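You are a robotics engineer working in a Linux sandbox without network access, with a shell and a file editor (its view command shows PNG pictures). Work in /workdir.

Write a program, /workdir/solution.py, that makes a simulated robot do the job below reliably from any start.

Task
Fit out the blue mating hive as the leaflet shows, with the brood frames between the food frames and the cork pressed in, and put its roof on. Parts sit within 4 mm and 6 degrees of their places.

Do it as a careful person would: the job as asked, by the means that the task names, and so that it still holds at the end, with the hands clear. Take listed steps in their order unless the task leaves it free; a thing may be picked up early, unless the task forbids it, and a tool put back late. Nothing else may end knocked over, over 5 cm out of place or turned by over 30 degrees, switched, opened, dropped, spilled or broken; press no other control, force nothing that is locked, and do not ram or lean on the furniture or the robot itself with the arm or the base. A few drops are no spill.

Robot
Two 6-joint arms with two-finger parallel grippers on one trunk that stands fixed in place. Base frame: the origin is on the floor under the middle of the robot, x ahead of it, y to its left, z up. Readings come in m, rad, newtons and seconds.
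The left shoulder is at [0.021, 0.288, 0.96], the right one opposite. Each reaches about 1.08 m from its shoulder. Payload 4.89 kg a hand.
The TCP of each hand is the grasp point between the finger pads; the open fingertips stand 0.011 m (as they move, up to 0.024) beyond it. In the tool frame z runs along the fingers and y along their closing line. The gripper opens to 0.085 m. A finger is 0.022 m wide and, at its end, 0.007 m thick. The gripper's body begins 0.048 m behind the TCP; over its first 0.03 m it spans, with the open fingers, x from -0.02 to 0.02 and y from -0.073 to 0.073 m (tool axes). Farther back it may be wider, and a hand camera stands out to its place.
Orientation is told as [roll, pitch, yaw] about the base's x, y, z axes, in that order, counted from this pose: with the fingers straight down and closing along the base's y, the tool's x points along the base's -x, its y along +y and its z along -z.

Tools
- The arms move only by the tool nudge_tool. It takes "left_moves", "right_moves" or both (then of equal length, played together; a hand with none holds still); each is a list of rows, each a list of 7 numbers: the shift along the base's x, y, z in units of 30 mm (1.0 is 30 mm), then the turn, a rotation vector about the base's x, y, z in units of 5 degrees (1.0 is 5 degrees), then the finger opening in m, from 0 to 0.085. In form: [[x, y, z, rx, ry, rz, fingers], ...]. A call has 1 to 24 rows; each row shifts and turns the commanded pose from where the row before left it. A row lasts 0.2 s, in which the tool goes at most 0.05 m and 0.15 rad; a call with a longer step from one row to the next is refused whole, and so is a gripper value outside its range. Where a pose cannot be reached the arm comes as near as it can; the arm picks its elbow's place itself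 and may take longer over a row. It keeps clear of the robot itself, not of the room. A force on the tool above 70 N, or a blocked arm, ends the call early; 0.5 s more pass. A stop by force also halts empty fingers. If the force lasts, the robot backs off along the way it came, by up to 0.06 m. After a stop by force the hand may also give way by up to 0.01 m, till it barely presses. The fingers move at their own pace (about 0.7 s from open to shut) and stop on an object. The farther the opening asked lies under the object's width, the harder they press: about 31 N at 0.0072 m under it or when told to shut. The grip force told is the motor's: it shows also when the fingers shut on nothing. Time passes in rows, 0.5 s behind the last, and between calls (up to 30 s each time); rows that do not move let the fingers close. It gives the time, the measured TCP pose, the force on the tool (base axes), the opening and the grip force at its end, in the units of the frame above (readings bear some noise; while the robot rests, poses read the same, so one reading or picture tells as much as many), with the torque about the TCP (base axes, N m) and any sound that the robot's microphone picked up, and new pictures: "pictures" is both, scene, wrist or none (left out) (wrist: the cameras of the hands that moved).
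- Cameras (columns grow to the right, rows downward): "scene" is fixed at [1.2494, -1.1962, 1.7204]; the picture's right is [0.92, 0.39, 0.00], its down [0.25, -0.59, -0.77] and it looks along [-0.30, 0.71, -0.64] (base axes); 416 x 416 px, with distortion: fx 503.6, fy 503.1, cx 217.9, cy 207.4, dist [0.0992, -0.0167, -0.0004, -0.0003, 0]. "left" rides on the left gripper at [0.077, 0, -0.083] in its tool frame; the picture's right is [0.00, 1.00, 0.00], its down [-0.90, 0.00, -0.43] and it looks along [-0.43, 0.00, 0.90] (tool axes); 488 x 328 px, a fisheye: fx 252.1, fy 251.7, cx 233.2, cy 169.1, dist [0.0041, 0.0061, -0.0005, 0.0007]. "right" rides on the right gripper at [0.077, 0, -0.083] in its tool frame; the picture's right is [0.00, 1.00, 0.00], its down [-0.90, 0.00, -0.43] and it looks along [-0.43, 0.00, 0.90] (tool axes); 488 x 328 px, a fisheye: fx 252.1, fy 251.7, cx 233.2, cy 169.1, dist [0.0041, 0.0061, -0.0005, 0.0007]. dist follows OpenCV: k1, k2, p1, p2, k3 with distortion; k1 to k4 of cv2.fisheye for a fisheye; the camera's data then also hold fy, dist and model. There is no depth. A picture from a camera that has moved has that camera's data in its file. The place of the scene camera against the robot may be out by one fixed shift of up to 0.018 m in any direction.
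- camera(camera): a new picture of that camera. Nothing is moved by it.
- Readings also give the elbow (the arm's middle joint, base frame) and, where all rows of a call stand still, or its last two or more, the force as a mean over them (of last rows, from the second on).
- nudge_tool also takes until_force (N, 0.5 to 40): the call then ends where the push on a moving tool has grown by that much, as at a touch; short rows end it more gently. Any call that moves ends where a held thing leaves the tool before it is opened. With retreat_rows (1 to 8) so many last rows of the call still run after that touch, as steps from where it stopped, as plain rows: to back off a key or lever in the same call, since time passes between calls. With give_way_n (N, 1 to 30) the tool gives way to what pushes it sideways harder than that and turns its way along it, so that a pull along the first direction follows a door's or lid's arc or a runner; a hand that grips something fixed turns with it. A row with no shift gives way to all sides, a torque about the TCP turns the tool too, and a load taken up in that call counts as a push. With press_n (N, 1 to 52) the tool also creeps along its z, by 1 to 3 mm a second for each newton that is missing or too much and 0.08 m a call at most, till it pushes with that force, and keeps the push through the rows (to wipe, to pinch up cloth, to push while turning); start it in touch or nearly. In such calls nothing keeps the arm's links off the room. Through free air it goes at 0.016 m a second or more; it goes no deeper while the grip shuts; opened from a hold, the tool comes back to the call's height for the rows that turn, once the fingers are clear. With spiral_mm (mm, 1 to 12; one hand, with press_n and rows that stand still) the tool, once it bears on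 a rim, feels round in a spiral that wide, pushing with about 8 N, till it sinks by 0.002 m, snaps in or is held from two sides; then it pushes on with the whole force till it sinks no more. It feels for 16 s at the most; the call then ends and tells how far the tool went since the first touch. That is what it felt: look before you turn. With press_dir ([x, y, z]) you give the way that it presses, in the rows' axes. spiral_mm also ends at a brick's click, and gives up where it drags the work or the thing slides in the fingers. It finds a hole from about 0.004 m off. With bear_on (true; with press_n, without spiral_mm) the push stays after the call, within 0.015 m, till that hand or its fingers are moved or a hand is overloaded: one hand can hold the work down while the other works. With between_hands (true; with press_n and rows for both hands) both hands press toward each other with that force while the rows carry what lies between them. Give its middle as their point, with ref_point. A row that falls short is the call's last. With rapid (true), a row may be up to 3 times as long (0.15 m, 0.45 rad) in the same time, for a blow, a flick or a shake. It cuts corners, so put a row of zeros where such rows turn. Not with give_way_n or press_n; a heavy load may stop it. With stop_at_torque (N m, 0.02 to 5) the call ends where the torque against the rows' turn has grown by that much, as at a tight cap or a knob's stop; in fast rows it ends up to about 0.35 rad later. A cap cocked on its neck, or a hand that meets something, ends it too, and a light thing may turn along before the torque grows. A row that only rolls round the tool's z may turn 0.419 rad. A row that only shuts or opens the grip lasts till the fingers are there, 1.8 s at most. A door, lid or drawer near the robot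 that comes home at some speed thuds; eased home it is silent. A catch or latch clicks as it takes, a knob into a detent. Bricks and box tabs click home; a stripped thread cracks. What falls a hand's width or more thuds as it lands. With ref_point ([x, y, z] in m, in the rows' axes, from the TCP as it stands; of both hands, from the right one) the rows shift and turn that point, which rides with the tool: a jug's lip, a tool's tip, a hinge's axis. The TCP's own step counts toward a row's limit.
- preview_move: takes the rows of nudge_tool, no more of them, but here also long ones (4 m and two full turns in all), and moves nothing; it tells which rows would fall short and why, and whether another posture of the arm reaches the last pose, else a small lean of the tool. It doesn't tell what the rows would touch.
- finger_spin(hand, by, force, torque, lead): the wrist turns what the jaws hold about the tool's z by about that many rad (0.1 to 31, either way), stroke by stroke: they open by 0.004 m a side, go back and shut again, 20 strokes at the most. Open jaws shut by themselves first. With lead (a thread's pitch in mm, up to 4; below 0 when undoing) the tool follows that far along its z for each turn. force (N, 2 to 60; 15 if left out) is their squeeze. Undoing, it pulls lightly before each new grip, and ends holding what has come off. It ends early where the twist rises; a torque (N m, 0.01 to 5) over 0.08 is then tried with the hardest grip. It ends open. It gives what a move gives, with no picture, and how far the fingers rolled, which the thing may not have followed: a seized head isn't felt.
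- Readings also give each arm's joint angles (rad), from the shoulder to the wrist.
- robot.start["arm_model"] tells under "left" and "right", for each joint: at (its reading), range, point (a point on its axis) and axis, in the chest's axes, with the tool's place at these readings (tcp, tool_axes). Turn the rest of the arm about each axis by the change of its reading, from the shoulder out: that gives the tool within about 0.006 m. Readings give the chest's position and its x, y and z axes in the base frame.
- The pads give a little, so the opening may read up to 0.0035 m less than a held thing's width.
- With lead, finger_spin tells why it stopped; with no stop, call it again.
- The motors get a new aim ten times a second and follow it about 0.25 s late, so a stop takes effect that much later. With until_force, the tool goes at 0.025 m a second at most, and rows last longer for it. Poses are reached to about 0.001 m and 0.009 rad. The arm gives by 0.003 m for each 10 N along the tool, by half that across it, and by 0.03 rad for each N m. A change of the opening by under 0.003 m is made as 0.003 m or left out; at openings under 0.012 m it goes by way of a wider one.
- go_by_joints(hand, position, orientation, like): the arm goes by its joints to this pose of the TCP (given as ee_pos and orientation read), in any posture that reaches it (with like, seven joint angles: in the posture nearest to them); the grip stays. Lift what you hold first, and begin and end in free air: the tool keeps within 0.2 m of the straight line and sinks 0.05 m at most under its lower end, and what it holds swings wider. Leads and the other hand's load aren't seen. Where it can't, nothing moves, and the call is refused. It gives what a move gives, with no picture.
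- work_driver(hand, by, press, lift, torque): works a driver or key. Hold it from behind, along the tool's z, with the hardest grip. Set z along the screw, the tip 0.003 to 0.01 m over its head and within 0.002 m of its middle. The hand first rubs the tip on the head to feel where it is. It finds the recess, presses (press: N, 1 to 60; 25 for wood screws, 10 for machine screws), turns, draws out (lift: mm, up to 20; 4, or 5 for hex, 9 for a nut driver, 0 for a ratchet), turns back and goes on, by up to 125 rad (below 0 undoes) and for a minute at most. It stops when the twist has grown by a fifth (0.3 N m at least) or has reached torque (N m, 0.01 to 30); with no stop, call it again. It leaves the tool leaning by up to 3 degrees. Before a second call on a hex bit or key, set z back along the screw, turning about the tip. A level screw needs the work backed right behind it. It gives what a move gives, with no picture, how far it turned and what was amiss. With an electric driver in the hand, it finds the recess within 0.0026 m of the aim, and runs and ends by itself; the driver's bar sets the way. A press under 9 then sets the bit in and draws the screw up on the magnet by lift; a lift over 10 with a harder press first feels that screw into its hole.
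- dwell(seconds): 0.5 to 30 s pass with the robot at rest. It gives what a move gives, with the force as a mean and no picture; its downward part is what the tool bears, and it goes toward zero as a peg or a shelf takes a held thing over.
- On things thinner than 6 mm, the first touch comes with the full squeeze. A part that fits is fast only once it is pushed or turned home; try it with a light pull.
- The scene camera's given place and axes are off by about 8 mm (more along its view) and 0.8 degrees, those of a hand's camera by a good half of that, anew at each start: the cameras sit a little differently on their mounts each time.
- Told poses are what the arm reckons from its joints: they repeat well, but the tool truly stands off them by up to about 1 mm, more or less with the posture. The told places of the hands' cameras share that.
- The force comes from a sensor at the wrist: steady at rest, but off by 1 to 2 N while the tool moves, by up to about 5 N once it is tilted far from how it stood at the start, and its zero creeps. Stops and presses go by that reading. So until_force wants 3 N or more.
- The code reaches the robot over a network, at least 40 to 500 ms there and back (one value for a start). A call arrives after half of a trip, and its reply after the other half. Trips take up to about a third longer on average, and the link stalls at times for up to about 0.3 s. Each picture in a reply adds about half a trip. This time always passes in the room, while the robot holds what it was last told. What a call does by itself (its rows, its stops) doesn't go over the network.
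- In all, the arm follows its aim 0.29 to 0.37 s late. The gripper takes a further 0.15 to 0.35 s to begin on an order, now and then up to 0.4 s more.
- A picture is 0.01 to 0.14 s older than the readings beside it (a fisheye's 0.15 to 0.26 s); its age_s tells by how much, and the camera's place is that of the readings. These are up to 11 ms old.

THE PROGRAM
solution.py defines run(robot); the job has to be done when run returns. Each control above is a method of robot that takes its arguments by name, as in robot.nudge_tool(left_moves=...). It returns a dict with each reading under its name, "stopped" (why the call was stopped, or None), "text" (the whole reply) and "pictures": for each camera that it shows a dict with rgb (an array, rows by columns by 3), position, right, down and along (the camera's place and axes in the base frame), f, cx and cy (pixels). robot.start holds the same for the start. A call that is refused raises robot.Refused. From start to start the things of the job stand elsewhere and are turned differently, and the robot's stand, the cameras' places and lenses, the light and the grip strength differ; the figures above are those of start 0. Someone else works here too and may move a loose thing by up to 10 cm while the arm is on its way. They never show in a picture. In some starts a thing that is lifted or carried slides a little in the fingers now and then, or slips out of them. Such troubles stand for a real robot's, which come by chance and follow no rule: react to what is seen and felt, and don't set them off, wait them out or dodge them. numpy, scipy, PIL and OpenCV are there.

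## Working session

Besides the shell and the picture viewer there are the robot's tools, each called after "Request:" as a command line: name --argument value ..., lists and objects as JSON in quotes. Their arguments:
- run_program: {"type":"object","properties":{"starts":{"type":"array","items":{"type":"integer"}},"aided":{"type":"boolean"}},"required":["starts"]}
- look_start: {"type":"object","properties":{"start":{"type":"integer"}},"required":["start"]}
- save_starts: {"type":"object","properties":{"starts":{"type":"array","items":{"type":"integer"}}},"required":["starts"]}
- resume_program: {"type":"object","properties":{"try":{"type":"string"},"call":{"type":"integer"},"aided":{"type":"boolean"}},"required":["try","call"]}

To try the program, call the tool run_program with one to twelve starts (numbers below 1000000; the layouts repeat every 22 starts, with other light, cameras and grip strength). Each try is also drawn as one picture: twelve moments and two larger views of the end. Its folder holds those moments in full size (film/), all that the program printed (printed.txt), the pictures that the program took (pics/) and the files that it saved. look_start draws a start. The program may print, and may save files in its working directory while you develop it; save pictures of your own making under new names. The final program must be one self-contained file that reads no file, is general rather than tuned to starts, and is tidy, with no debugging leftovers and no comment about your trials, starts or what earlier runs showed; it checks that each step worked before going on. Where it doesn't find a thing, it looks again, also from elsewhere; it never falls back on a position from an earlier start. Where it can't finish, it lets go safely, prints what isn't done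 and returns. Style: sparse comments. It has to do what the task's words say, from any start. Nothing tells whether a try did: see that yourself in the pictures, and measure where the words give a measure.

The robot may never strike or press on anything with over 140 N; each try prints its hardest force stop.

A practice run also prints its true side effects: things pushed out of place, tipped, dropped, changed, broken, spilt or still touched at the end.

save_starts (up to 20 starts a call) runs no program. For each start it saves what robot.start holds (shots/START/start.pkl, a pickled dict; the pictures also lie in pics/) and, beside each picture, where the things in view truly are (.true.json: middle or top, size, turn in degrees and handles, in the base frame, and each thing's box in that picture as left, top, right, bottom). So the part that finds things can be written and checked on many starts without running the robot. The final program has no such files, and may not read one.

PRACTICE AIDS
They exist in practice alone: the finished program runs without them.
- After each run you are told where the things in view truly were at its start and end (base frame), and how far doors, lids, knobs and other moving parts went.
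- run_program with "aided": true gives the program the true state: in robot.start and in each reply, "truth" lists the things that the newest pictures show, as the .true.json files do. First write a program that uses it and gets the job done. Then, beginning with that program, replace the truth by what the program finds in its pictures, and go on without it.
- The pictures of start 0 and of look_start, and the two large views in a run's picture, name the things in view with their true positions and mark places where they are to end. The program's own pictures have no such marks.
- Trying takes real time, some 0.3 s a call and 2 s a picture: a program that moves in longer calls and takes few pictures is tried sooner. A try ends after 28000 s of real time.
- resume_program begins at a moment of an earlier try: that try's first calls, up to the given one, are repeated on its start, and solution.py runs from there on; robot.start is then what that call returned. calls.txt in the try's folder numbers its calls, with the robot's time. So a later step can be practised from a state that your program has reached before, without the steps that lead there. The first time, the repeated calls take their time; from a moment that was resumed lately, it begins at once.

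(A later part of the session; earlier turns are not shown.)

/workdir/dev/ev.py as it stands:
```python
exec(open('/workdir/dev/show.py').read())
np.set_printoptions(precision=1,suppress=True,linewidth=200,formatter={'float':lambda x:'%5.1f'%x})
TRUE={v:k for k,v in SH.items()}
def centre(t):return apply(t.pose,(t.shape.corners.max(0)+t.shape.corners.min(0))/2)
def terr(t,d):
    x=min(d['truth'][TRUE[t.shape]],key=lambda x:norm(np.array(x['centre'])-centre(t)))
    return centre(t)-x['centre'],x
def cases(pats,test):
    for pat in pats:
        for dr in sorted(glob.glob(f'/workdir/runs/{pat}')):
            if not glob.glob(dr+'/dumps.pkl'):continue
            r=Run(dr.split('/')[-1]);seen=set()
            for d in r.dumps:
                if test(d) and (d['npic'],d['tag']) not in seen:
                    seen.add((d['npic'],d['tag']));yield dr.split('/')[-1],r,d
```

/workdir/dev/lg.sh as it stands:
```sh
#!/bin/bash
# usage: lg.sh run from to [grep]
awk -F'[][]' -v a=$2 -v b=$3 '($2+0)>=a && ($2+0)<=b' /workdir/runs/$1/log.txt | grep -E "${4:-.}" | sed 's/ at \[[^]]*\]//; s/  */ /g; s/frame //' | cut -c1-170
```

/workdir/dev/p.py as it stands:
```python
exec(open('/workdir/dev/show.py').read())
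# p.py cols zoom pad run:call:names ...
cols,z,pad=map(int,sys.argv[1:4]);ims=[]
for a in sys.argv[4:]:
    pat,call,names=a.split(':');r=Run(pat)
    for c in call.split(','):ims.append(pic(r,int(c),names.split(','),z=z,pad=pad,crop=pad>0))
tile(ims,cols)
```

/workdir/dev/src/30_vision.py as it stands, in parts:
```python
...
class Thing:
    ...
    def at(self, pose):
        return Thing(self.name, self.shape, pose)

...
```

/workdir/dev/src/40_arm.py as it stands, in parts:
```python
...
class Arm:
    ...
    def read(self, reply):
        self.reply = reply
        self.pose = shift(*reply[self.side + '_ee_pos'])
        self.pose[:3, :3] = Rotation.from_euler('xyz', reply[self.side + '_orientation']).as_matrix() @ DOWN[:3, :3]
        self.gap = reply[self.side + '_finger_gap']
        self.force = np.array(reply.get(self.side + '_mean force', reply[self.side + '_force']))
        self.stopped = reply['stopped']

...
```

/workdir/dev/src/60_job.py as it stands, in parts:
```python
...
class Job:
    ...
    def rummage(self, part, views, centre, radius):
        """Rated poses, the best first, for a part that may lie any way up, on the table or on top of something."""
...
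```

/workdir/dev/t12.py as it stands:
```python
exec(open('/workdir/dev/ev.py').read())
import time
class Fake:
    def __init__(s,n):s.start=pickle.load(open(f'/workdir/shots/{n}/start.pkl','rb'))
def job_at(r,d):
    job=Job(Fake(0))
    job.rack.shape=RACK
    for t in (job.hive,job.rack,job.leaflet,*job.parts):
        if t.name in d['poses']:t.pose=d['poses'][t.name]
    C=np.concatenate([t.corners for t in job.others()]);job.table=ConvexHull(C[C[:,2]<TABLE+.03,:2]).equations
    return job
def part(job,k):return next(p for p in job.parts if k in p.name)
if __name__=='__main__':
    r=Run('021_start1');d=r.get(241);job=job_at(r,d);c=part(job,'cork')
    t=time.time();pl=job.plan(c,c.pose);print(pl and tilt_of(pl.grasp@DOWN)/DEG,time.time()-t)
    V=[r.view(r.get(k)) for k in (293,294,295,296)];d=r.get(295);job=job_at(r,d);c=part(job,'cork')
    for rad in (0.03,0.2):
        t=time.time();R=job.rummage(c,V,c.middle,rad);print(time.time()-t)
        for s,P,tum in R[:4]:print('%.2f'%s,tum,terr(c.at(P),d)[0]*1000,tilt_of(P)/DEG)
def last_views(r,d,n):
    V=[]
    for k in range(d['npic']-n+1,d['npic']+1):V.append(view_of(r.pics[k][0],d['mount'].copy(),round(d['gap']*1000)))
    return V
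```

```bash
cd /workdir; grep -h 'cpu' runs/029*/log.txt runs/027*/log.txt | tr '\n' ' '; ls -l --time-style=full-iso runs/029*/log.txt | awk '{print $7,$9}' | cut -c1-8,19-50; cat > /tmp/prof.py <<'E'
__name__='x';exec(open('/workdir/dev/t12.py').read())
import cProfile,pstats
r=Run('027_start142');d=[d for d in r.dumps if d['tag'].startswith('rummage')][0];V=last_views(r,d,4);job=job_at(r,d);c=part(job,'first food');c.home=c.pose
pr=cProfile.Profile();pr.enable();R=job.rummage(c,V,c.middle,.2);pr.disable()
for s,P,t in R[:3]:print(s,terr(c.at(P),d)[0]*1000)
pstats.Stats(pr).sort_stats('cumtime').print_stats(16)
E
python3 /tmp/prof.py | grep -v '^$' | cut -c1-130 | head -24
```

```text
[275] cpu 136.709296519 [410] cpu 1092.640078051 [376] cpu 116.047185924 [508] cpu 1288.965944598 [266] cpu 67.413606373 [918] cpu 3806.752239388 [536] cpu 345.409369459 [898] cpu 2680.665465083 [287] cpu 68.935719601 [363] cpu 399.990404391 [244] cpu 61.289061308 [286] cpu 138.578009824 [275] cpu 141.761369688 [340] cpu 564.994811016 [313] cpu 89.9619978 [256] cpu 64.46972496 [270] cpu 67.109017098 [239] cpu 67.387241299 [305] cpu 895.521488814 [279] cpu 131.396282045 01:35:55 runs/029_start145/log.txt
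02:10:19 runs/029_start146/log.txt
01:37:46 runs/029_start147/log.txt
02:16:48 runs/029_start148/log.txt
01:32:31 runs/029_start149/log.txt
03:21:55 runs/029_start150/log.txt
01:48:18 runs/029_start151/log.txt
02:55:15 runs/029_start152/log.txt
0.38011748935750345 [  1.5   1.3  -0.6]
0.37991852669471293 [  1.5   1.3  -0.7]
0.17382845616988624 [  7.5  -0.4   7.9]
         11299091 function calls (11299089 primitive calls) in 37.188 seconds
   Ordered by: cumulative time
   List reduced from 230 to 16 due to restriction <16>
   ncalls  tottime  percall  cumtime  percall filename:lineno(function)
        1    0.007    0.007   37.188   37.188 /workdir/dev/src/60_job.py:199(rummage)
        4    0.292    0.073   19.649    4.912 /workdir/dev/src/30_vision.py:230(search)
    18432    8.214    0.000   18.825    0.001 /workdir/dev/src/30_vision.py:267(gather)
        2    0.003    0.001   17.501    8.750 /workdir/dev/src/30_vision.py:292(rated_fits)
     1984    1.050    0.001   14.706    0.007 /workdir/dev/src/30_vision.py:144(trace)
       73    0.576    0.008   14.410    0.197 /workdir/dev/src/30_vision.py:190(fit)
     2736    0.985    0.000   12.818    0.005 /workdir/dev/src/30_vision.py:117(shows)
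    43312    0.120    0.000    6.768    0.000 /workdir/dev/src/30_vision.py:53(hides)
   409643    6.159    0.000    6.159    0.000 {method 'reduce' of 'numpy.ufunc' objects}
      928    0.269    0.000    6.119    0.007 /workdir/dev/src/30_vision.py:255(step_map)
    43568    1.806    0.000    5.958    0.000 /workdir/dev/src/20_models.py:74(hides)
   153651    0.198    0.000    3.141    0.000 <string>:66(norm)
       72    0.033    0.000    3.086    0.043 /workdir/dev/src/30_vision.py:215(agreement)
      222    0.005    0.000    3.015    0.014 /workdir/dev/src/30_vision.py:250(colour_map)
      116    0.012    0.000    2.939    0.025 /workdir/dev/src/30_vision.py:239(layer)
```

```bash
cd /workdir; dev/lg.sh 029_start148 93 210 'INJ|rummage|  0\.|found|TROUB|plan|set down|fetched' | cut -c1-130| head -48;  python3 dev/p.py 3 1 0 029_start148:121,182,209:brood 2>&1 | tail -1
```

```text
[94] fetched first brood True gap 30.0
[95] attempt TROUBLE it slipped out of the fingers
[105] rummage first brood r0.2 n3 33s 
[105] 0.29 True yaw -129.3 tilt 26.1 | err [-242.6 -107.1 5.2] dyaw -5.3 truetilt 159 
[105] 0.29 True yaw -122.3 tilt 58.9 | err [-239.8 -107.4 13.5] dyaw 1.7 truetilt 159
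[109] rummage first brood r0.03 n3 27s 
[109] 0.20 True yaw 70.1 tilt 113.9 | err [-267.3 -142. 15.4] dyaw 14.1 truetilt 159 
[109] 0.19 True yaw -134.7 tilt 24.8 | err [-269.9 -138. -1.7] dyaw -10.7 truetilt 159
[112] rummage first brood r0.03 n3 27s 
[112] 0.14 True yaw 59.1 tilt 112.9 | err [-173.5 -127.9 13. ] dyaw 3.1 truetilt 159 
[112] 0.13 True yaw 27.0 tilt 36.2 | err [-183.2 -103.3 13.5] dyaw -29.0 truetilt 159
[117] rummage first brood r0.35 n4 67s 
[117] 0.46 True yaw 60.7 tilt 159.6 | err [ 1.7 -1.1 0.2] dyaw 4.7 truetilt 159 
[117] 0.46 True yaw 60.7 tilt 159.6 | err [ 1.7 -1.1 0.2] dyaw 4.7 truetilt 159
[121] rummage first brood r0.03 n3 27s 
[121] 0.40 True yaw 57.0 tilt 159.2 | err [-0.3 -1.2 -0.5] dyaw 1.0 truetilt 159 
[121] 0.40 True yaw 57.1 tilt 159.3 | err [-0.2 -1.2 -0.5] dyaw 1.1 truetilt 159
[121] found first brood True yaw 57.0 tilt 159.2 | err [-0.3 -1.2 -0.5] dyaw 1.0 truetilt 159
[121] plan NONE first brood 0.0s
[128] fetched first brood True gap 17.9
[130] hold score 0.30 gap 17.9 slip [-0.5 0.4 -0.5] [ 0.3 5. -0.1] 16.1s yaw 57.7 tilt 118.0 | err [-1.8 1.4 0.3] dyaw -62.3 truet
[136] set down [ 950.8 -165.4 774.1]
[136] attempt TROUBLE the first brood lies the wrong way
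[145] rummage first brood r0.2 n4 43s 
[145] 0.22 True yaw 78.8 tilt 91.8 | err [ 2.9 14.8 -1.8] dyaw 1.8 truetilt 89 
[145] 0.21 True yaw 140.0 tilt 152.7 | err [-8.4 17.3 39.9] dyaw 63.0 truetilt 89
[149] rummage first brood r0.03 n4 27s 
[149] 0.22 True yaw -156.3 tilt 148.7 | err [13. 8.7 40.6] dyaw -53.3 truetilt 89 
[149] 0.22 True yaw -104.6 tilt 61.9 | err [-1.8 -5.6 20.8] dyaw -1.6 truetilt 89
[153] rummage first brood r0.03 n3 25s 
[153] 0.29 True yaw 71.1 tilt 148.6 | err [ 6.2 34.9 44.5] dyaw -5.9 truetilt 89 
[153] 0.22 True yaw -25.3 tilt 116.3 | err [-0.2 7.3 17.4] dyaw 77.7 truetilt 89
[159] rummage first brood r0.35 n4 59s 
[159] 0.45 True yaw -104.1 tilt 89.4 | err [ 0.3 -0.3 -1.5] dyaw -1.1 truetilt 89 
[159] 0.28 True yaw -27.5 tilt 111.2 | err [-0.6 7.4 14.4] dyaw 75.5 truetilt 89
[164] rummage first brood r0.03 n4 31s 
[164] 0.16 False yaw -44.8 tilt 0.3 | err [-56. 53.6 0.1] dyaw 0.2 truetilt 0 
[164] 0.16 True yaw -135.5 tilt 129.4 | err [-55. 49.2 25. ] dyaw 89.5 truetilt 0
[168] rummage first brood r0.03 n3 25s 
[168] 0.15 True yaw -41.2 tilt 177.7 | err [ 98.4 2.8 -17.4] dyaw 3.8 truetilt 0 
[168] 0.14 True yaw -98.9 tilt 150.5 | err [86. 39.1 -5.7] dyaw -53.9 truetilt 0
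[174] rummage first brood r0.35 n4 60s 
[174] 0.24 True yaw -124.1 tilt 59.8 | err [-281.7 -258.1 58.6] dyaw -21.1 truetilt 89 
[174] 0.24 True yaw -69.0 tilt 156.2 | err [-194.8 -314. 42. ] dyaw 34.0 truetilt 89
[179] rummage first brood r0.03 n4 32s 
[179] 0.14 True yaw 142.9 tilt 148.8 | err [-286.9 -256.8 52.4] dyaw 65.9 truetilt 89 
[179] 0.14 True yaw 145.3 tilt 148.9 | err [-273.7 -270.6 48.7] dyaw 68.3 truetilt 89
[182] rummage first brood r0.03 n3 18s 
```

View /workdir/view/m.png

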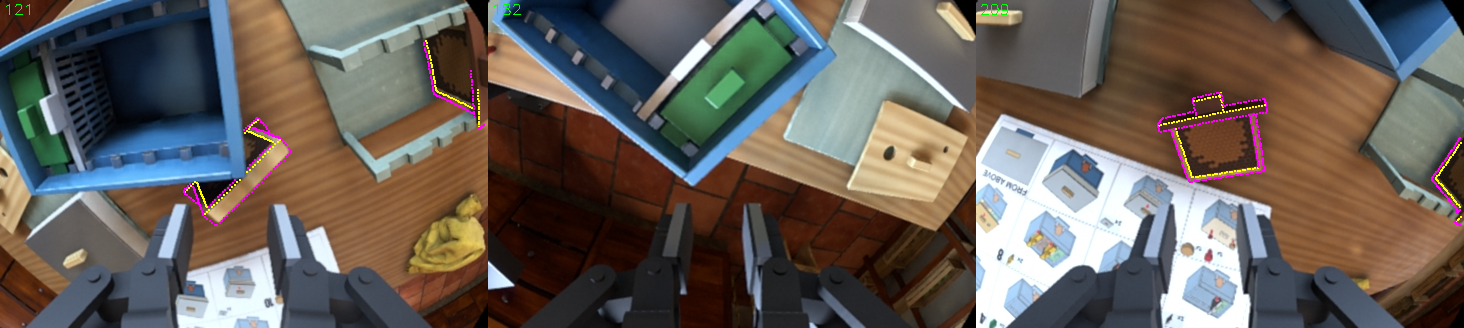

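```bash
cd /workdir; ls; ls dev dev/src; wc -l dev/src/*.py; cat dev/build.sh dev/inj.sh; cat dev/src/60_job.py
```

```text
__pycache__
dev
log.txt
pics
runs
shots
solution.py
start0
view
dev:
ba.py
base0.py
bias.py
build.sh
cam.py
collect.py
debug.py
dims.py
ed.py
ev.py
fits.pkl
inj.sh
lg.sh
m.py
mont.py
mounts.pkl
old
ortho.py
p.py
pickerr.py
plans.py
scores.py
sheet.py
show.py
src
sum.py
t1.py
t10.py
t11.py
t12.py
t13.py
t14.py
t15.py
t16.py
t17.py
t18.py
t19.py
t2.py
t20.py
t21.py
t22.py
t23.py
t3.py
t4.py
t5.py
t6.py
t7.py
t8.py
t9.py
truth.py
v.py
x13.npy
x15.npy
z.py

dev/src:
10_head.py
20_models.py
30_vision.py
40_arm.py
50_parts.py
60_job.py
   92 dev/src/10_head.py
  141 dev/src/20_models.py
  301 dev/src/30_vision.py
  104 dev/src/40_arm.py
   86 dev/src/50_parts.py
  737 dev/src/60_job.py
 1461 total
#!/bin/bash
cd /workdir; cat dev/src/[0-8]*.py $@ > solution.py; python3 -m py_compile solution.py && wc -l solution.py
#!/bin/bash
# inj.sh "{'slide':1}" seed
cd /workdir; sed "s/^INJECT = {}/INJECT = $1/; s/^SKIP = False/SKIP = True/; s/^SEED = 0/SEED = ${2:-0}/" dev/debug.py > /tmp/dbg.py; dev/build.sh /tmp/dbg.py


# ---------------------------------------------------------------- the job

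def steepest(T):
    """The steepest way along which the fingers can pass what is between them."""
    return unit(UP - T[:3, 1] * T[2, 1])


class Job:
    GLIMPSED, FOUND = 0.15, 0.3
    BUMP = 8
    LEANS = (-2, 2, *range(-60, 61, 5))
    ROOMS = ((14, 0), (8, 0), (8, 5), (8, -5), (8, 8), (8, -8))
    DITHER = ((0, 0), (1.2, 0), (-1.2, 0), (0, 1.2), (0, -1.2), (2.4, 0), (-2.4, 0), (1.5, 1.5), (-1.5, -1.5),
              (1.5, -1.5), (-1.5, 1.5), (0, 2.4), (0, -2.4), (3.6, 0), (-3.6, 0))

    def __init__(self, robot):
        self.robot = robot
        self.arm = Arm(robot, 'right')
        self.mount = np.eye(4)
        self.camera = inv(self.arm.pose) @ View(robot.start['pictures']['right']).told
        self.hand = Thing('hand', gripper(85), self.arm.pose)
        self.hive, self.rack = Thing('hive', HIVE, level=TABLE), Thing('rack', LOADED_RACK, level=TABLE)
        self.leaflet = Thing('leaflet', LEAFLET, level=TABLE)
        self.parts = kit(self.hive)
        self.anchor = self.hive
        self.held = self.grip = self.source = self.doubted = self.table = None

    def others(self, *things):
        return [t for t in (self.hive, self.rack, self.leaflet, *self.parts) if t.local is not None and t not in things]

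    def over_table(self, points):
        """How far the points lie within the part of the table on which things were seen to stand."""
        return -(np.atleast_2d(points)[:, :2] @ self.table[:, :2].T + self.table[:, 2]).max()

    def room(self, place, part):
        """The level distance from a place to the nearest thing that stands up there, other than the part."""
        solid = np.concatenate([apply(other.pose, other.shape.edges[::2, :3]) for other in self.others(part)])
        return norm(solid[solid[:, 2] > TABLE + 0.01, :2] - place[:2]).min()

    def floor_at(self, point):
        return TABLE + BOARD * MM * (abs(apply(inv(self.rack.pose), point)[:2]).max() < 0.124)

    # -------- moving about

    def lifted(self, T, load=None):
        """The pose lifted till the hand and its load (points in the tool frame) pass over everything."""
        if load is None:
            load = apply(self.held.local, self.held.shape.corners) if self.held else np.empty((0, 3))
        top = max(thing.corners[:, 2].max() for thing in self.others(self.held, self.leaflet)) + 0.02
        return shift(z=max(0, top - apply(T, np.r_[gripper(20).corners, load])[:, 2].min())) @ T

    def raised(self, T, load=None):
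        """The same, but tilted outward a little where the arm would fall short up there."""
        axis = np.cross(self.arm.outward(T[:3, 3]), UP)
        for tilt in range(0, 15, 2):
            P = self.lifted(shift(*T[:3, 3]) @ turn(*axis * tilt * DEG) @ shift(*-T[:3, 3]) @ T, load)
            if self.arm.posture(P)[0] > Arm.SPARE:
                break
        return P

    def travel(self, T, grip=None, look=False):
        """Up, over and down to the pose; slowly and by feel where that is down among things."""
        start, end = self.raised(self.arm.pose), self.raised(T)
        path = [self.arm.drawn_in(start), *(self.arm.drawn_in(self.lifted(P)) for P in self.arm.line(start, end)), end]
        low = end[2, 3] - T[2, 3] > 0.005
        self.arm.move(*path, *[T] * (not low), grip=grip, look=look and not low)
        if low and not self.arm.stopped:
            self.arm.move(T, look=look, until_force=self.BUMP)
        if self.arm.stopped or norm((self.arm.pose - T)[:3, 3]) > 0.02:
            raise Trouble('the arm did not get where it was sent')

    def view(self):
        """The picture that came with the last move."""
        self.hand.pose = self.arm.pose
        fingers = Thing('hand', gripper(round(self.arm.gap / MM)), self.arm.pose)
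        return View(self.arm.reply['pictures']['right'], self.mount, [fingers])

    def viewpoint(self, target, yaw, distance, lean=0.0):
        """A pose from which the camera looks at the target; the hand tilts outward where it must."""
        for tilt in range(0, 60, 5):
            T = turn(*np.cross(self.arm.outward(target), UP) * tilt * DEG) @ hand(yaw, lean)
            T = self.lifted(shift(*(target - apply(T @ self.camera, [0, 0, distance]))) @ T)
            if self.arm.posture(T)[0] > Arm.SPARE:
                break
        return T if self.arm.reaches(T) and self.clear(T, 0.085, self.others(self.held)) else None

    def look_from(self, *poses):
        views = []
        for T in poses:
            if T is not None:
                with contextlib.suppress(Trouble):
                    self.travel(T, look=True)
                    views.append(self.view())
        return views

    # -------- finding things

    def survey(self):
        """Finds the hive, calibrates the hand camera on it, and finds the rack and the parts."""
        Arm(self.robot, 'left').move(shift(0.42, 0.45, 1.2) @ hand())
        scene = [View(self.robot.start['pictures']['scene'])]
        for thing in (self.hive, self.rack):
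            guesses = search(thing.shape, FLAT, scene, [], (0.7, -0.1), 0.7, count=6)
            thing.pose = upright(best(rated_fits(thing, guesses, scene, [], (30, 30, 10, 1, 1, 10)))[1])
        views = self.calibrate()

        guesses = search(LEAFLET, FLAT, scene + views, [self.hive], self.hive.middle, 0.5, count=60)
        facing = [P for P in guesses if P[:3, 1] @ unit(P[:3, 3] - self.hive.middle) > 0.7]
        score, pose = best(rated_fits(self.leaflet, facing[:10], views, [self.hive], (30, 30, 1, 0.1, 0.1, 10), reaches=(12, 8, 4, 3)))
        self.leaflet.pose = pose if score > self.FOUND else None

        for yaw in (90, 0, 180, 270):
            views += self.look_from(self.viewpoint(self.rack.middle, yaw_of(self.rack.pose) + yaw * DEG, 0.36, -20 * DEG))
            if self.match(self.rack, search(LOADED_RACK, FLAT, views[-1:], [], self.rack.middle, 0.15), views[-1:], self.GLIMPSED) > self.FOUND:
                break
        self.rack.shape = RACK
        for part in self.parts:
            seen, near, radius = (views, self.hive, 0.5) if part.shape in BULKY else (views[-1:], self.rack, 0.3)
            rests = part.rests if part.shape is HOLDER else [np.eye(4)]
            least = self.FOUND if part.shape in (LID, HOLDER, CORK) else self.GLIMPSED
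            score = self.match(part, self.usual_poses(part, seen, near.middle, radius, rests), seen, least)
            if part.shape in BULKY and score < 1.3 * self.FOUND:
                with contextlib.suppress(Hopeless):
                    self.find(part)
            if part.local is not None and self.floor_at(part.middle) > TABLE:
                part.ride(self.rack)
        corners = np.concatenate([thing.corners for thing in self.others()])
        self.table = ConvexHull(corners[corners[:, 2] < TABLE + 0.03, :2]).equations

    def calibrate(self):
        hive = self.hive
        for _ in range(3):
            middle = apply(hive.pose, [0, 0, RIM * MM])
            bearing = self.arm.posture(shift(*middle) @ hand())[2]
            views = self.look_from(*(self.viewpoint(middle, bearing + yaw * DEG, distance, lean * DEG) for yaw, distance, lean
                                     in ((-135, 0.3, -15), (-45, 0.22, -5), (45, 0.3, -10), (135, 0.22, -5))))
            guesses = [mm(*aside) @ hive.pose for aside in itertools.product((-20, 0, 20), repeat=2)]
            guesses += [P for view in views for P in search(HIVE, FLAT, [view], [], middle, 0.15, 3)]
            singles = [best(rated_fits(hive, guesses, [view], [], (20, 20, 10, 1, 1, 10), reaches=(12, 6, 3))) for view in views]
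            yaw = yaw_of(best(singles)[1])
            middle = np.median([pose[:2, 3] for _, pose in singles], 0)
            trials = []
            for flip in (0, np.pi):
                self.mount[:] = np.eye(4)
                found = fit(hive.at(shift(*middle, TABLE) @ turn(z=yaw + flip)), views, [],
                            (8, 8, 0.3, 0.1, 0.1, 8), (14, 8, 4, 3, 2), calibrate=True)
                trials.append(([agreement(found, [view]) for view in views], found.pose, self.mount.copy()))
            scores, hive.pose, self.mount[:] = max(trials, key=lambda trial: sum(trial[0]))
            if min(scores) > 0.45 * max(*scores, 0.55):
                return views
        raise Hopeless('the hive was not found')

    def fits(self, thing, guesses, views):
        """Rated fits that keep to what is known of how the thing stands."""
        within = functools.partial(rated_fits, thing, guesses, views, self.others(thing))
        if thing.level is None:
            sway = 10 if thing.tumbled else thing.sway
            return within((8, 8, max(1.5 if thing.shape.round else 3, sway / 2), sway, sway, 6))
        shifted = [] if thing.carrier else within((8, 8, 1, 0.15, 0.15, 6))
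        return within((1.5, 1.5, 0.5, 0.15, 0.15, 0.7)) + [(score - 0.03, pose) for score, pose in shifted]

    def match(self, thing, guesses, views, least):
        """Takes the best fit from these guesses as the thing's pose, if the pictures bear it out."""
        score, pose = best(self.fits(thing, guesses, views))
        if score > least:
            thing.pose = pose
        return score if score > least else 0

    def refit(self, thing, views, least=GLIMPSED):
        """Brings a pose up to date where the thing has hardly moved; tells how surely it is still there."""
        return self.match(thing, [thing.pose if thing.level is None else upright(thing.pose, thing.level)], views, least)

    def follow(self, thing, views):
        """The same for a thing that stands flat and may have been shifted."""
        score = self.refit(thing, views)
        if score > self.FOUND or not views:
            return score
        guesses = search(thing.shape, [shift(z=thing.level)], views, [], thing.middle, 0.15, 3)
        guesses = [P @ turn(z=np.pi * (abs(wrap(yaw_of(P) - yaw_of(thing.pose))) > np.pi / 2)) for P in guesses]
        return self.match(thing, guesses, views, max(1.5 * score, self.GLIMPSED)) or score

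    def usual_poses(self, part, views, centre, radius, rests):
        """Where the part may stand in the rack, or lie flat in one of these ways."""
        if part.shape in (FEEDER, EXCLUDER, BROOD, FOOD):
            return [self.rack.pose @ mm(x, 54.5, RAIL) for x in RACK_SLOTS]
        if part.shape is SLIDE:
            return [self.rack.pose @ mm(-21.5, -85, BOARD)]
        poses = search(part.shape, [part.shape.resting(rest, TABLE + 0.005) for rest in rests], views, self.others(part), centre, radius, 3)
        return [part.shape.resting(P, self.floor_at(P[:3, 3])) if part.shape.round else P for P in poses]

    @staticmethod
    def borne(thing, others):
        """Whether the table, a board or another thing is there to bear it."""
        height = thing.corners[:, 2].min() - TABLE
        return height > -0.005 and (height < 0.013 or any(thing.clearance(other) < 0.004 for other in others))

    def rummage(self, part, views, centre, radius):
        """Rated poses, the best first, for a part that may lie any way up, on the table or on top of something."""
        if not views:
            return []
        shape, others, part.tumbled = part.shape, self.others(part), False

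        def plausible(rated):
            return sorted((r for r in rated if norm((apply(r[1], shape.middle) - centre)[:2]) < 1.5 * radius
                           and self.borne(part.at(r[1]), others)), key=first, reverse=True)

        usual = self.usual_poses(part, views, centre, radius, part.rests) + [part.base.pose @ seat for seat in part.seats()[:1]]
        rated = plausible((1.1 * score, pose, False) for score, pose in self.fits(part, usual, views))
        if part.home is None and best(rated)[0] > 1.3 * self.FOUND:
            return rated
        tips = [turn(y=tilt * DEG) @ turn(z=side * DEG) for tilt in range(0, 181, 30)
                for side in range(0, 1 if shape.round or tilt % 180 == 0 else 180, 30)]
        guesses = [] if part.local is None else [mm(*aside) @ pose for pose in (part.pose, shape.resting(part.pose, TABLE + 0.005))
                                                 for aside in itertools.product((-12, 0, 12), repeat=2)]
        for height in (4, 50, 100, 130):
            rests = [shape.resting(tip, TABLE + height * MM) for tip in tips]
            guesses += search(shape, rests, views, others, centre, radius, 2)[:24 if height < 10 else 8]
        guesses += [P @ turn(z=np.pi) for P in guesses if shape is COVER]
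        for score, pose in rated_fits(part, guesses, views, others, (15, 15, 15, 20, 20, 20), reaches=(10, 7, 5, 4, 3, 2),
                                      pivot=shift(*shape.middle)):
            rated.append((score * (0.7 if part.home is None else 1), pose @ turn(z=np.pi * (shape is SLIDE and pose[2, 1] > 0.5)), True))
        return plausible(rated)

    def outlooks(self, thing):
        """Poses from which to look at the thing's last place, the best first."""
        distance = 0.22 + norm(thing.corners - thing.middle).max() * 0.7
        skin = thing.shape.skin[::3]
        points, normals = apply(thing.pose, skin[:, :3]), skin[:, 3:6] @ thing.pose[:3, :3].T
        rated = []
        for k in range(4):
            T = self.viewpoint(thing.middle, yaw_of(thing.pose) + (k + 0.5) * np.pi / 2, distance, 5 * DEG)
            if T is not None:
                eye = (T @ self.camera)[:3, 3]
                area = np.maximum((normals * unit(eye - points)).sum(1), 0)
                for other in self.others(self.held):
                    area[other.hides(eye, points)] = 0
                spin = abs(self.arm.posture(T)[1] - self.arm.posture(self.arm.pose)[1])
                rated.append((area.sum() * (1 - 0.04 * spin), T))
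        return [T for _, T in sorted(rated, key=first, reverse=True)]

    def leads(self, part):
        """Poses that the part seems to have, from pictures of its last place and then of the table all round."""
< truncated lines 331-547 >
...elf.plan(part, pose)
        return 2 if plan is None else max(0, tilt_of(plan.grasp @ DOWN) - 36 * DEG)

    def pull_in(self, part):
        """Slides a bulky part that lies flat to where it is easier to take, if there is such a place."""
        if part.shape not in BULKY or tilt_of(part.pose) > 15 * DEG or part.corners[:, 2].min() > TABLE + 0.015:
            return False
        if (now := self.awkwardness(part, part.pose)) < 0.3:
            return False
        rated = [(self.awkwardness(part, shift(*way * 0.7) @ part.pose), way) for way in self.ways(part)]
        return any(self.drag(part, way) for then, way in sorted(rated, key=first) if then < now - 0.1)

    def regrip(self, part, views):
        """Takes the part by whatever is in reach and puts it down afresh, best so that one grip then gets it to its seat."""
        grips = {}
        for plan in itertools.islice(self.grips(part, part.pose, part.holds, range(-180, 180, 10)), 300):
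            grips.setdefault(plan.kind, plan)
        options = [option for slant in (0, 45 * DEG) if grips
                   for option in itertools.islice(self.stagings(part, grips.values(), self.spots(part), slant), 30)]
        if not options:
            for way in sorted(self.ways(part), key=lambda way: -self.room(part.middle + way, part))[:12]:
                if (self.drag if part.shape in BULKY else self.push)(part, way):
                    break
            raise Trouble(f'no grip reaches the {part.name}')
        plan, pose, _ = next((option for option in options if self.plan(part, option[2])), options[-1])
        self.take(part, plan, views)
        self.set_down(pose)

    def stagings(self, part, grips, spots, slant):
        """For each spot: a grip, the pose to let go at, slanted if the hand needs that, and the pose that the part then tips over to."""
        for spot in spots:
            middle, floor = shift(*apply(spot, part.shape.middle)), part.at(spot).corners[:, 2].min()
            for plan in grips:
                rest = min((spot @ spin for spin in part.spins), key=lambda P: round((P @ plan.grasp)[2, 2], 1))
                T = rest @ plan.grasp
                pose, excess = rest, tilt_of(T @ DOWN) - 55 * DEG
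                if slant and excess < slant and floor < TABLE + 0.012:
                    pose = part.shape.resting(middle @ turn(*unit(np.cross(UP, T[:3, 2])) * max(excess, 0)) @ inv(middle) @ rest, floor)
                    lowest = apply(pose @ plan.grasp, gripper(round(plan.opening / MM)).corners)[:, 2].min()
                    pose = shift(z=np.clip(floor + 0.002 - lowest, 0, 0.015)) @ pose
                if self.suits(part, plan, pose, plan.opening):
                    yield plan, pose, rest
                    break

    def ways(self, part):
        """Free ways along which a part could be slid, the short ones and those toward the robot first."""
        inward = -self.arm.outward(part.middle)
        gaps = {other: min(0.015, part.at(mm(z=4) @ part.pose).clearance(other) - MM) for other in self.others(part)}
        for length, angle in itertools.product((0.04, 0.06, 0.09, 0.12), sorted(range(-160, 181, 20), key=abs)):
            way = apply(turn(z=angle * DEG), inward * length)
            if self.over_table(part.middle + way) > min(0.05, self.over_table(part.middle)) and all(
                    part.at(shift(*way * k + UP * 0.004) @ part.pose).clearance(other) > gap
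                    for k in (0.5, 1) for other, gap in gaps.items()):
                yield way

    def drag(self, part, way):
        """Slides the part under the shut fingertips; tells whether there was a place to press on."""
        skin = part.shape.skin[part.shape.skin[:, 3:6] @ part.pose[2, :3] > 0.7]
        spots = apply(part.pose, skin[:, :3])
        aside = norm((spots - part.middle)[:, :2])
        near = (aside < 0.06) & ~part.hides(part.middle + UP, spots + UP * MM)
        spots = spots[near][np.argsort((aside + 2 * spots[:, 2])[near])]
        outward = self.arm.outward(part.middle)
        for tilt, spot, yaw in itertools.product(range(0, 46, 5), spots[::1 + len(spots) // 40], (0, 45, -45, 90)):
            T = turn(*np.cross(outward, UP) * tilt * DEG) @ hand(np.arctan2(outward[1], outward[0]) + yaw * DEG)
            T = shift(*spot + UP * (0.003 + 0.011 * np.sin(tilt * DEG))) @ T @ shift(z=-fingertip(0))
            if self.passable(T) and self.clear(T, 0.0, self.others()) and self.clear(shift(*way) @ T, 0.0, self.others(part)):
                self.travel(shift(z=0.015) @ T, grip=0.0)
                self.arm.fingers(0.0)
                self.lower(0.03)
                self.arm.send([(way * 0, way * 0)] * 3 + [(way / 12, way * 0)] * 12, press_n=13, press_dir=[0, 0, -1])
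                self.arm.slide(UP * 0.05, step=0.01)
                part.pose = shift(*way) @ part.pose
                return True
        return False

    def push(self, part, way):
        """Shoves the part along with the shut fingertips; tells whether there was room for them behind it."""
        for tilt, bearing, yaw in itertools.product((0, 25, 45), range(0, 360, 45), range(0, 360, 90)):
            T = shift(*part.middle) @ turn(z=bearing * DEG) @ turn(y=tilt * DEG) @ hand(yaw * DEG) @ shift(z=-fingertip(0))
            T = gripper(0).resting(T, part.corners[:, 2].min() + 0.004)
            while Thing('hand', gripper(0), T).clearance(part) < 0.004:
                T = shift(*unit(way) * -0.005) @ T
            stroke = [shift(*way * k) @ T for k in (1, 0.75, 0.5, 0.25)]
            if self.arm.reaches(T, *stroke) and all(self.clear(P, 0.0, self.others(part)) for P in stroke):
                if (out := self.way_out(T, 0.0, self.others())) is not None:
                    self.travel(shift(*out) @ T, grip=0.0)
                    self.arm.fingers(0.0)
                    if self.reach_in(T, out, skim=True):
                        self.arm.slide(way, step=0.005, until_force=4)
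                        part.pose = shift(*(self.arm.pose - T)[:2, 3]) @ part.pose
                    self.arm.move(T, shift(*out) @ T, until_force=self.BUMP)
                    return True
        return False

    def spots(self, part):
        """Free poses to put the part down at: where it first stood, then on the table with the most room around."""
        if part.home is not None and norm((part.home - part.pose)[:3, 3]) > 0.01:
            yield part.home
        others = self.others(part)
        places = [p for p in part.middle[:2] + np.mgrid[-12:13, -12:13].reshape(2, -1).T * 0.04 if self.over_table(p) > 0.03]
        for place in sorted(places, key=lambda p: 0.1 * norm(p - self.arm.base[:2]) - self.room(p, part))[:25]:
            for rest, yaw in itertools.product(part.rests, range(0, 360, 30)):
                pose = turn(z=yaw * DEG) @ rest @ shift(*-part.shape.middle)
                pose = part.shape.resting(shift(*place) @ pose, self.floor_at([*place, TABLE]))
                there = part.at(mm(z=6) @ pose)
                if self.over_table(there.corners) > -0.02 and all(there.clearance(other) > 0.005 for other in others):
                    yield pose

    # -------- placing

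    def aim(self, rise, aside=(0, 0)):
        """The tool pose that holds the part this far over its place. With the slide, the hand leans clear of the wall."""
        part = self.held
        for lean in range(10 if part.shape is SLIDE else 1):
            T = part.entry(self.grip.seat) @ turn(x=lean * DEG) @ inv(part.local)
            if part.shape is not SLIDE or Thing('hand', gripper(28), self.hive.pose @ T).clearance(self.hive) > 0.5 * MM:
                break
        return shift(z=rise) @ part.base.pose @ mm(*aside) @ T

    def glance(self, T, thing):
        """A pose near this one from which the camera sees much of the thing, past what the hand holds."""
        self.arm.send([], look=True)
        view, edges, outward = self.view(), thing.shape.edges[::3], self.arm.outward(T[:3, 3])
        rated = [(0, T)]
        for back, aside, rise in itertools.product((0, 0.06, 0.12, 0.18), (-0.18, -0.09, 0, 0.09, 0.18), (0, 0.06, 0.12)):
            P = self.raised(shift(*np.cross(UP, outward) * aside - outward * back + UP * rise) @ T)
            load = self.held.at(P @ self.held.local)
            if self.arm.reaches(P) and self.over_table(load.middle) > 0.04:
                seen = view.moved(P @ inv(self.arm.pose)).shows(apply(thing.pose, edges[:, :3]), thing, [load])
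                rated.append((abs(edges[seen, 3:5]).sum(0).prod(), P))
        return best(rated)[1]

    def sight(self):
        """From the last picture, updates the held part and its base; tells whether that is in sight."""
        view = self.view()
        self.check_hold(view)
        seen = self.follow(self.anchor, [view])
        if self.held.base is not self.anchor:
            self.refit(self.held.base, [view])
        return seen

    def trim(self, target):
        """Goes to the tool pose, with the held part's origin as near to its aim as the arm steps."""
        self.arm.move(target)
        for _ in range(3):
            error = ((target - self.arm.pose) @ self.held.local)[:3, 3] * [1, 1, 0]
            if abs(error).max() < 0.55 * MM:
                break
            self.arm.slide(np.rint(error / MM) * MM)

    def place(self):
        """Lowers the held part into its seat by sight, and by feel where it catches."""
        part, rise = self.held, self.held.mouth
        above = self.raised(self.aim(rise))
        for aside in (part.shape in BULKY, True):
            self.travel(self.glance(above, self.anchor) if aside else above, look=True)
            if self.sight():
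                break
        else:
            raise Trouble('the hive is not in sight')
        if not self.arm.reaches(self.aim(rise), spare=-0.01) or tilt_of(self.aim(rise) @ DOWN) > 70 * DEG:
            raise Trouble(f'the {part.name} has swung in the fingers')
        off_wall = -4 * (part.shape is SLIDE)
        self.arm.move(self.raised(self.aim(rise, (0, 3 * off_wall))))
        self.arm.move(self.aim(rise, (0, off_wall)), step=0.02, until_force=6)
        if self.arm.stopped:
            self.arm.slide(UP * 0.015)
            rise = ((self.arm.pose - self.aim(0)) @ part.local)[2, 3]
        over_rim, within, stops = iter(self.DITHER), iter(self.DITHER), []
        while aside := next(over_rim if (on_rim := part.shape is SLIDE or rise > 0.025) else within, None):
            self.arm.send([], look=True)
            if part.shape in BULKY:
                self.check_hold(self.view())
            else:
                self.sight()
            self.trim(self.aim(rise, np.multiply(aside[::-1] if on_rim else aside, 1 + (part.shape is ROOF))))
            self.lower(rise + (0.0 if part.shape is SLIDE else 0.012))
            height = ((self.arm.pose - self.aim(0)) @ part.local)[2, 3]
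            stops += [height] * (not on_rim)
            if height < part.leeway or len(stops) > 7 and height < min(0.015, min(stops) + MM):
                return self.let_go()
            rise = height + 0.005
            self.arm.slide(UP * 0.005)
        raise Trouble(f'the {part.name} does not go in')

    def touch(self, T):
        """The height at which the fingertips meet something under this pose."""
        self.arm.move(shift(z=T[2, 3] - self.arm.pose[2, 3]) @ self.arm.pose, T, step=0.01)
        self.lower(0.04)
        return self.arm.pose[2, 3]

    def press(self, part):
        """Pushes the part home with the shut fingertips, unless it stands cocked; tells by touch whether it is home."""
        top = apply(part.nearest_seat(), [0, 0, part.shape.corners[:, 2].max()])
        poses = [shift(*top + UP * 0.02) @ hand(yaw_of(self.arm.pose @ DOWN) + k * np.pi / 2) @ shift(z=-fingertip(0)) for k in range(4)]
        above = next((T for T in poses if self.passable(T)), poses[0])
        self.travel(above, grip=0.0)
        self.arm.fingers(0.0)
        floor = self.touch(shift(*self.hive.pose[:3, 1] * 0.03) @ above)
        height = self.touch(above) - floor
        for _ in range(2 * int(0.009 < height < 0.0185)):
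            self.arm.send([], hold=8, press_n=40)
            height = self.touch(above) - floor
            if height < 0.014:
                break
        self.arm.slide(UP * 0.06)
        self.arm.fingers(0.05)
        return 0.009 < height < 0.014

    def seated(self, part):
        """Whether the part is seen to sit in its place; in doubt, it is looked at from elsewhere too."""
        guesses = [inv(part.base.pose) @ part.nearest_seat(), part.local]
        views = []
        for T in [self.arm.pose] * (part.shape not in BULKY) + self.outlooks(part)[:2]:
            views += self.look_from(T)
            if not views:
                continue
            self.refit(self.anchor, views)
            if self.match(part, [part.base.pose @ guess for guess in guesses], views, self.GLIMPSED) and part.miss() < part.tolerance:
                return True
        return False

    # -------- the steps

    def attempt(self, part, doubt):
        views = self.find(part, doubt)
        if part.miss() > 0.7 * part.tolerance:
            if self.pull_in(part):
                raise Trouble(f'the {part.name} lies out of the way')
            plan = self.plan(part, part.pose)
            if plan is None:
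                self.regrip(part, views)
                raise Trouble(f'the {part.name} lies the wrong way')
            self.take(part, plan, views)
            self.place()
        part.ride(part.base)
        if not (self.press(part) if part.shape is CORK else self.seated(part)):
            raise Trouble(f'the {part.name} does not sit right')
        part.level = part.nearest_seat()[2, 3]
        part.pose = upright(part.pose, part.level)

    def install(self, part):
            try:
                if tried or part.shape is ROOF:
                    self.free_hand()
                    self.follow(self.anchor, self.look_from(*self.outlooks(self.anchor)[:2]))
                self.attempt(part, doubt=tried > 1)
                break
            except (Trouble, self.robot.Refused) as trouble:
                reason = str(trouble)
        else:
            raise Hopeless(reason)
        if part.shape is COVER:
            part.ride(None)
            self.hive.ride(part)
            self.anchor = part

    def withdraw(self):
        for _ in range(3):
            with contextlib.suppress(Trouble, self.robot.Refused):
                self.free_hand()
                return self.travel(shift(0.5, -0.3, 1.1) @ hand(), grip=0.085)


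def run(robot):
    job = Job(robot)
    left = list(job.parts)
    try:
        job.survey()
        while left:
            job.install(left[0])
            left.pop(0)
    except Hopeless as reason:
        print(f'Stopped: {reason}. Not fitted: {", ".join(part.name for part in left)}.')
    job.withdraw()
```

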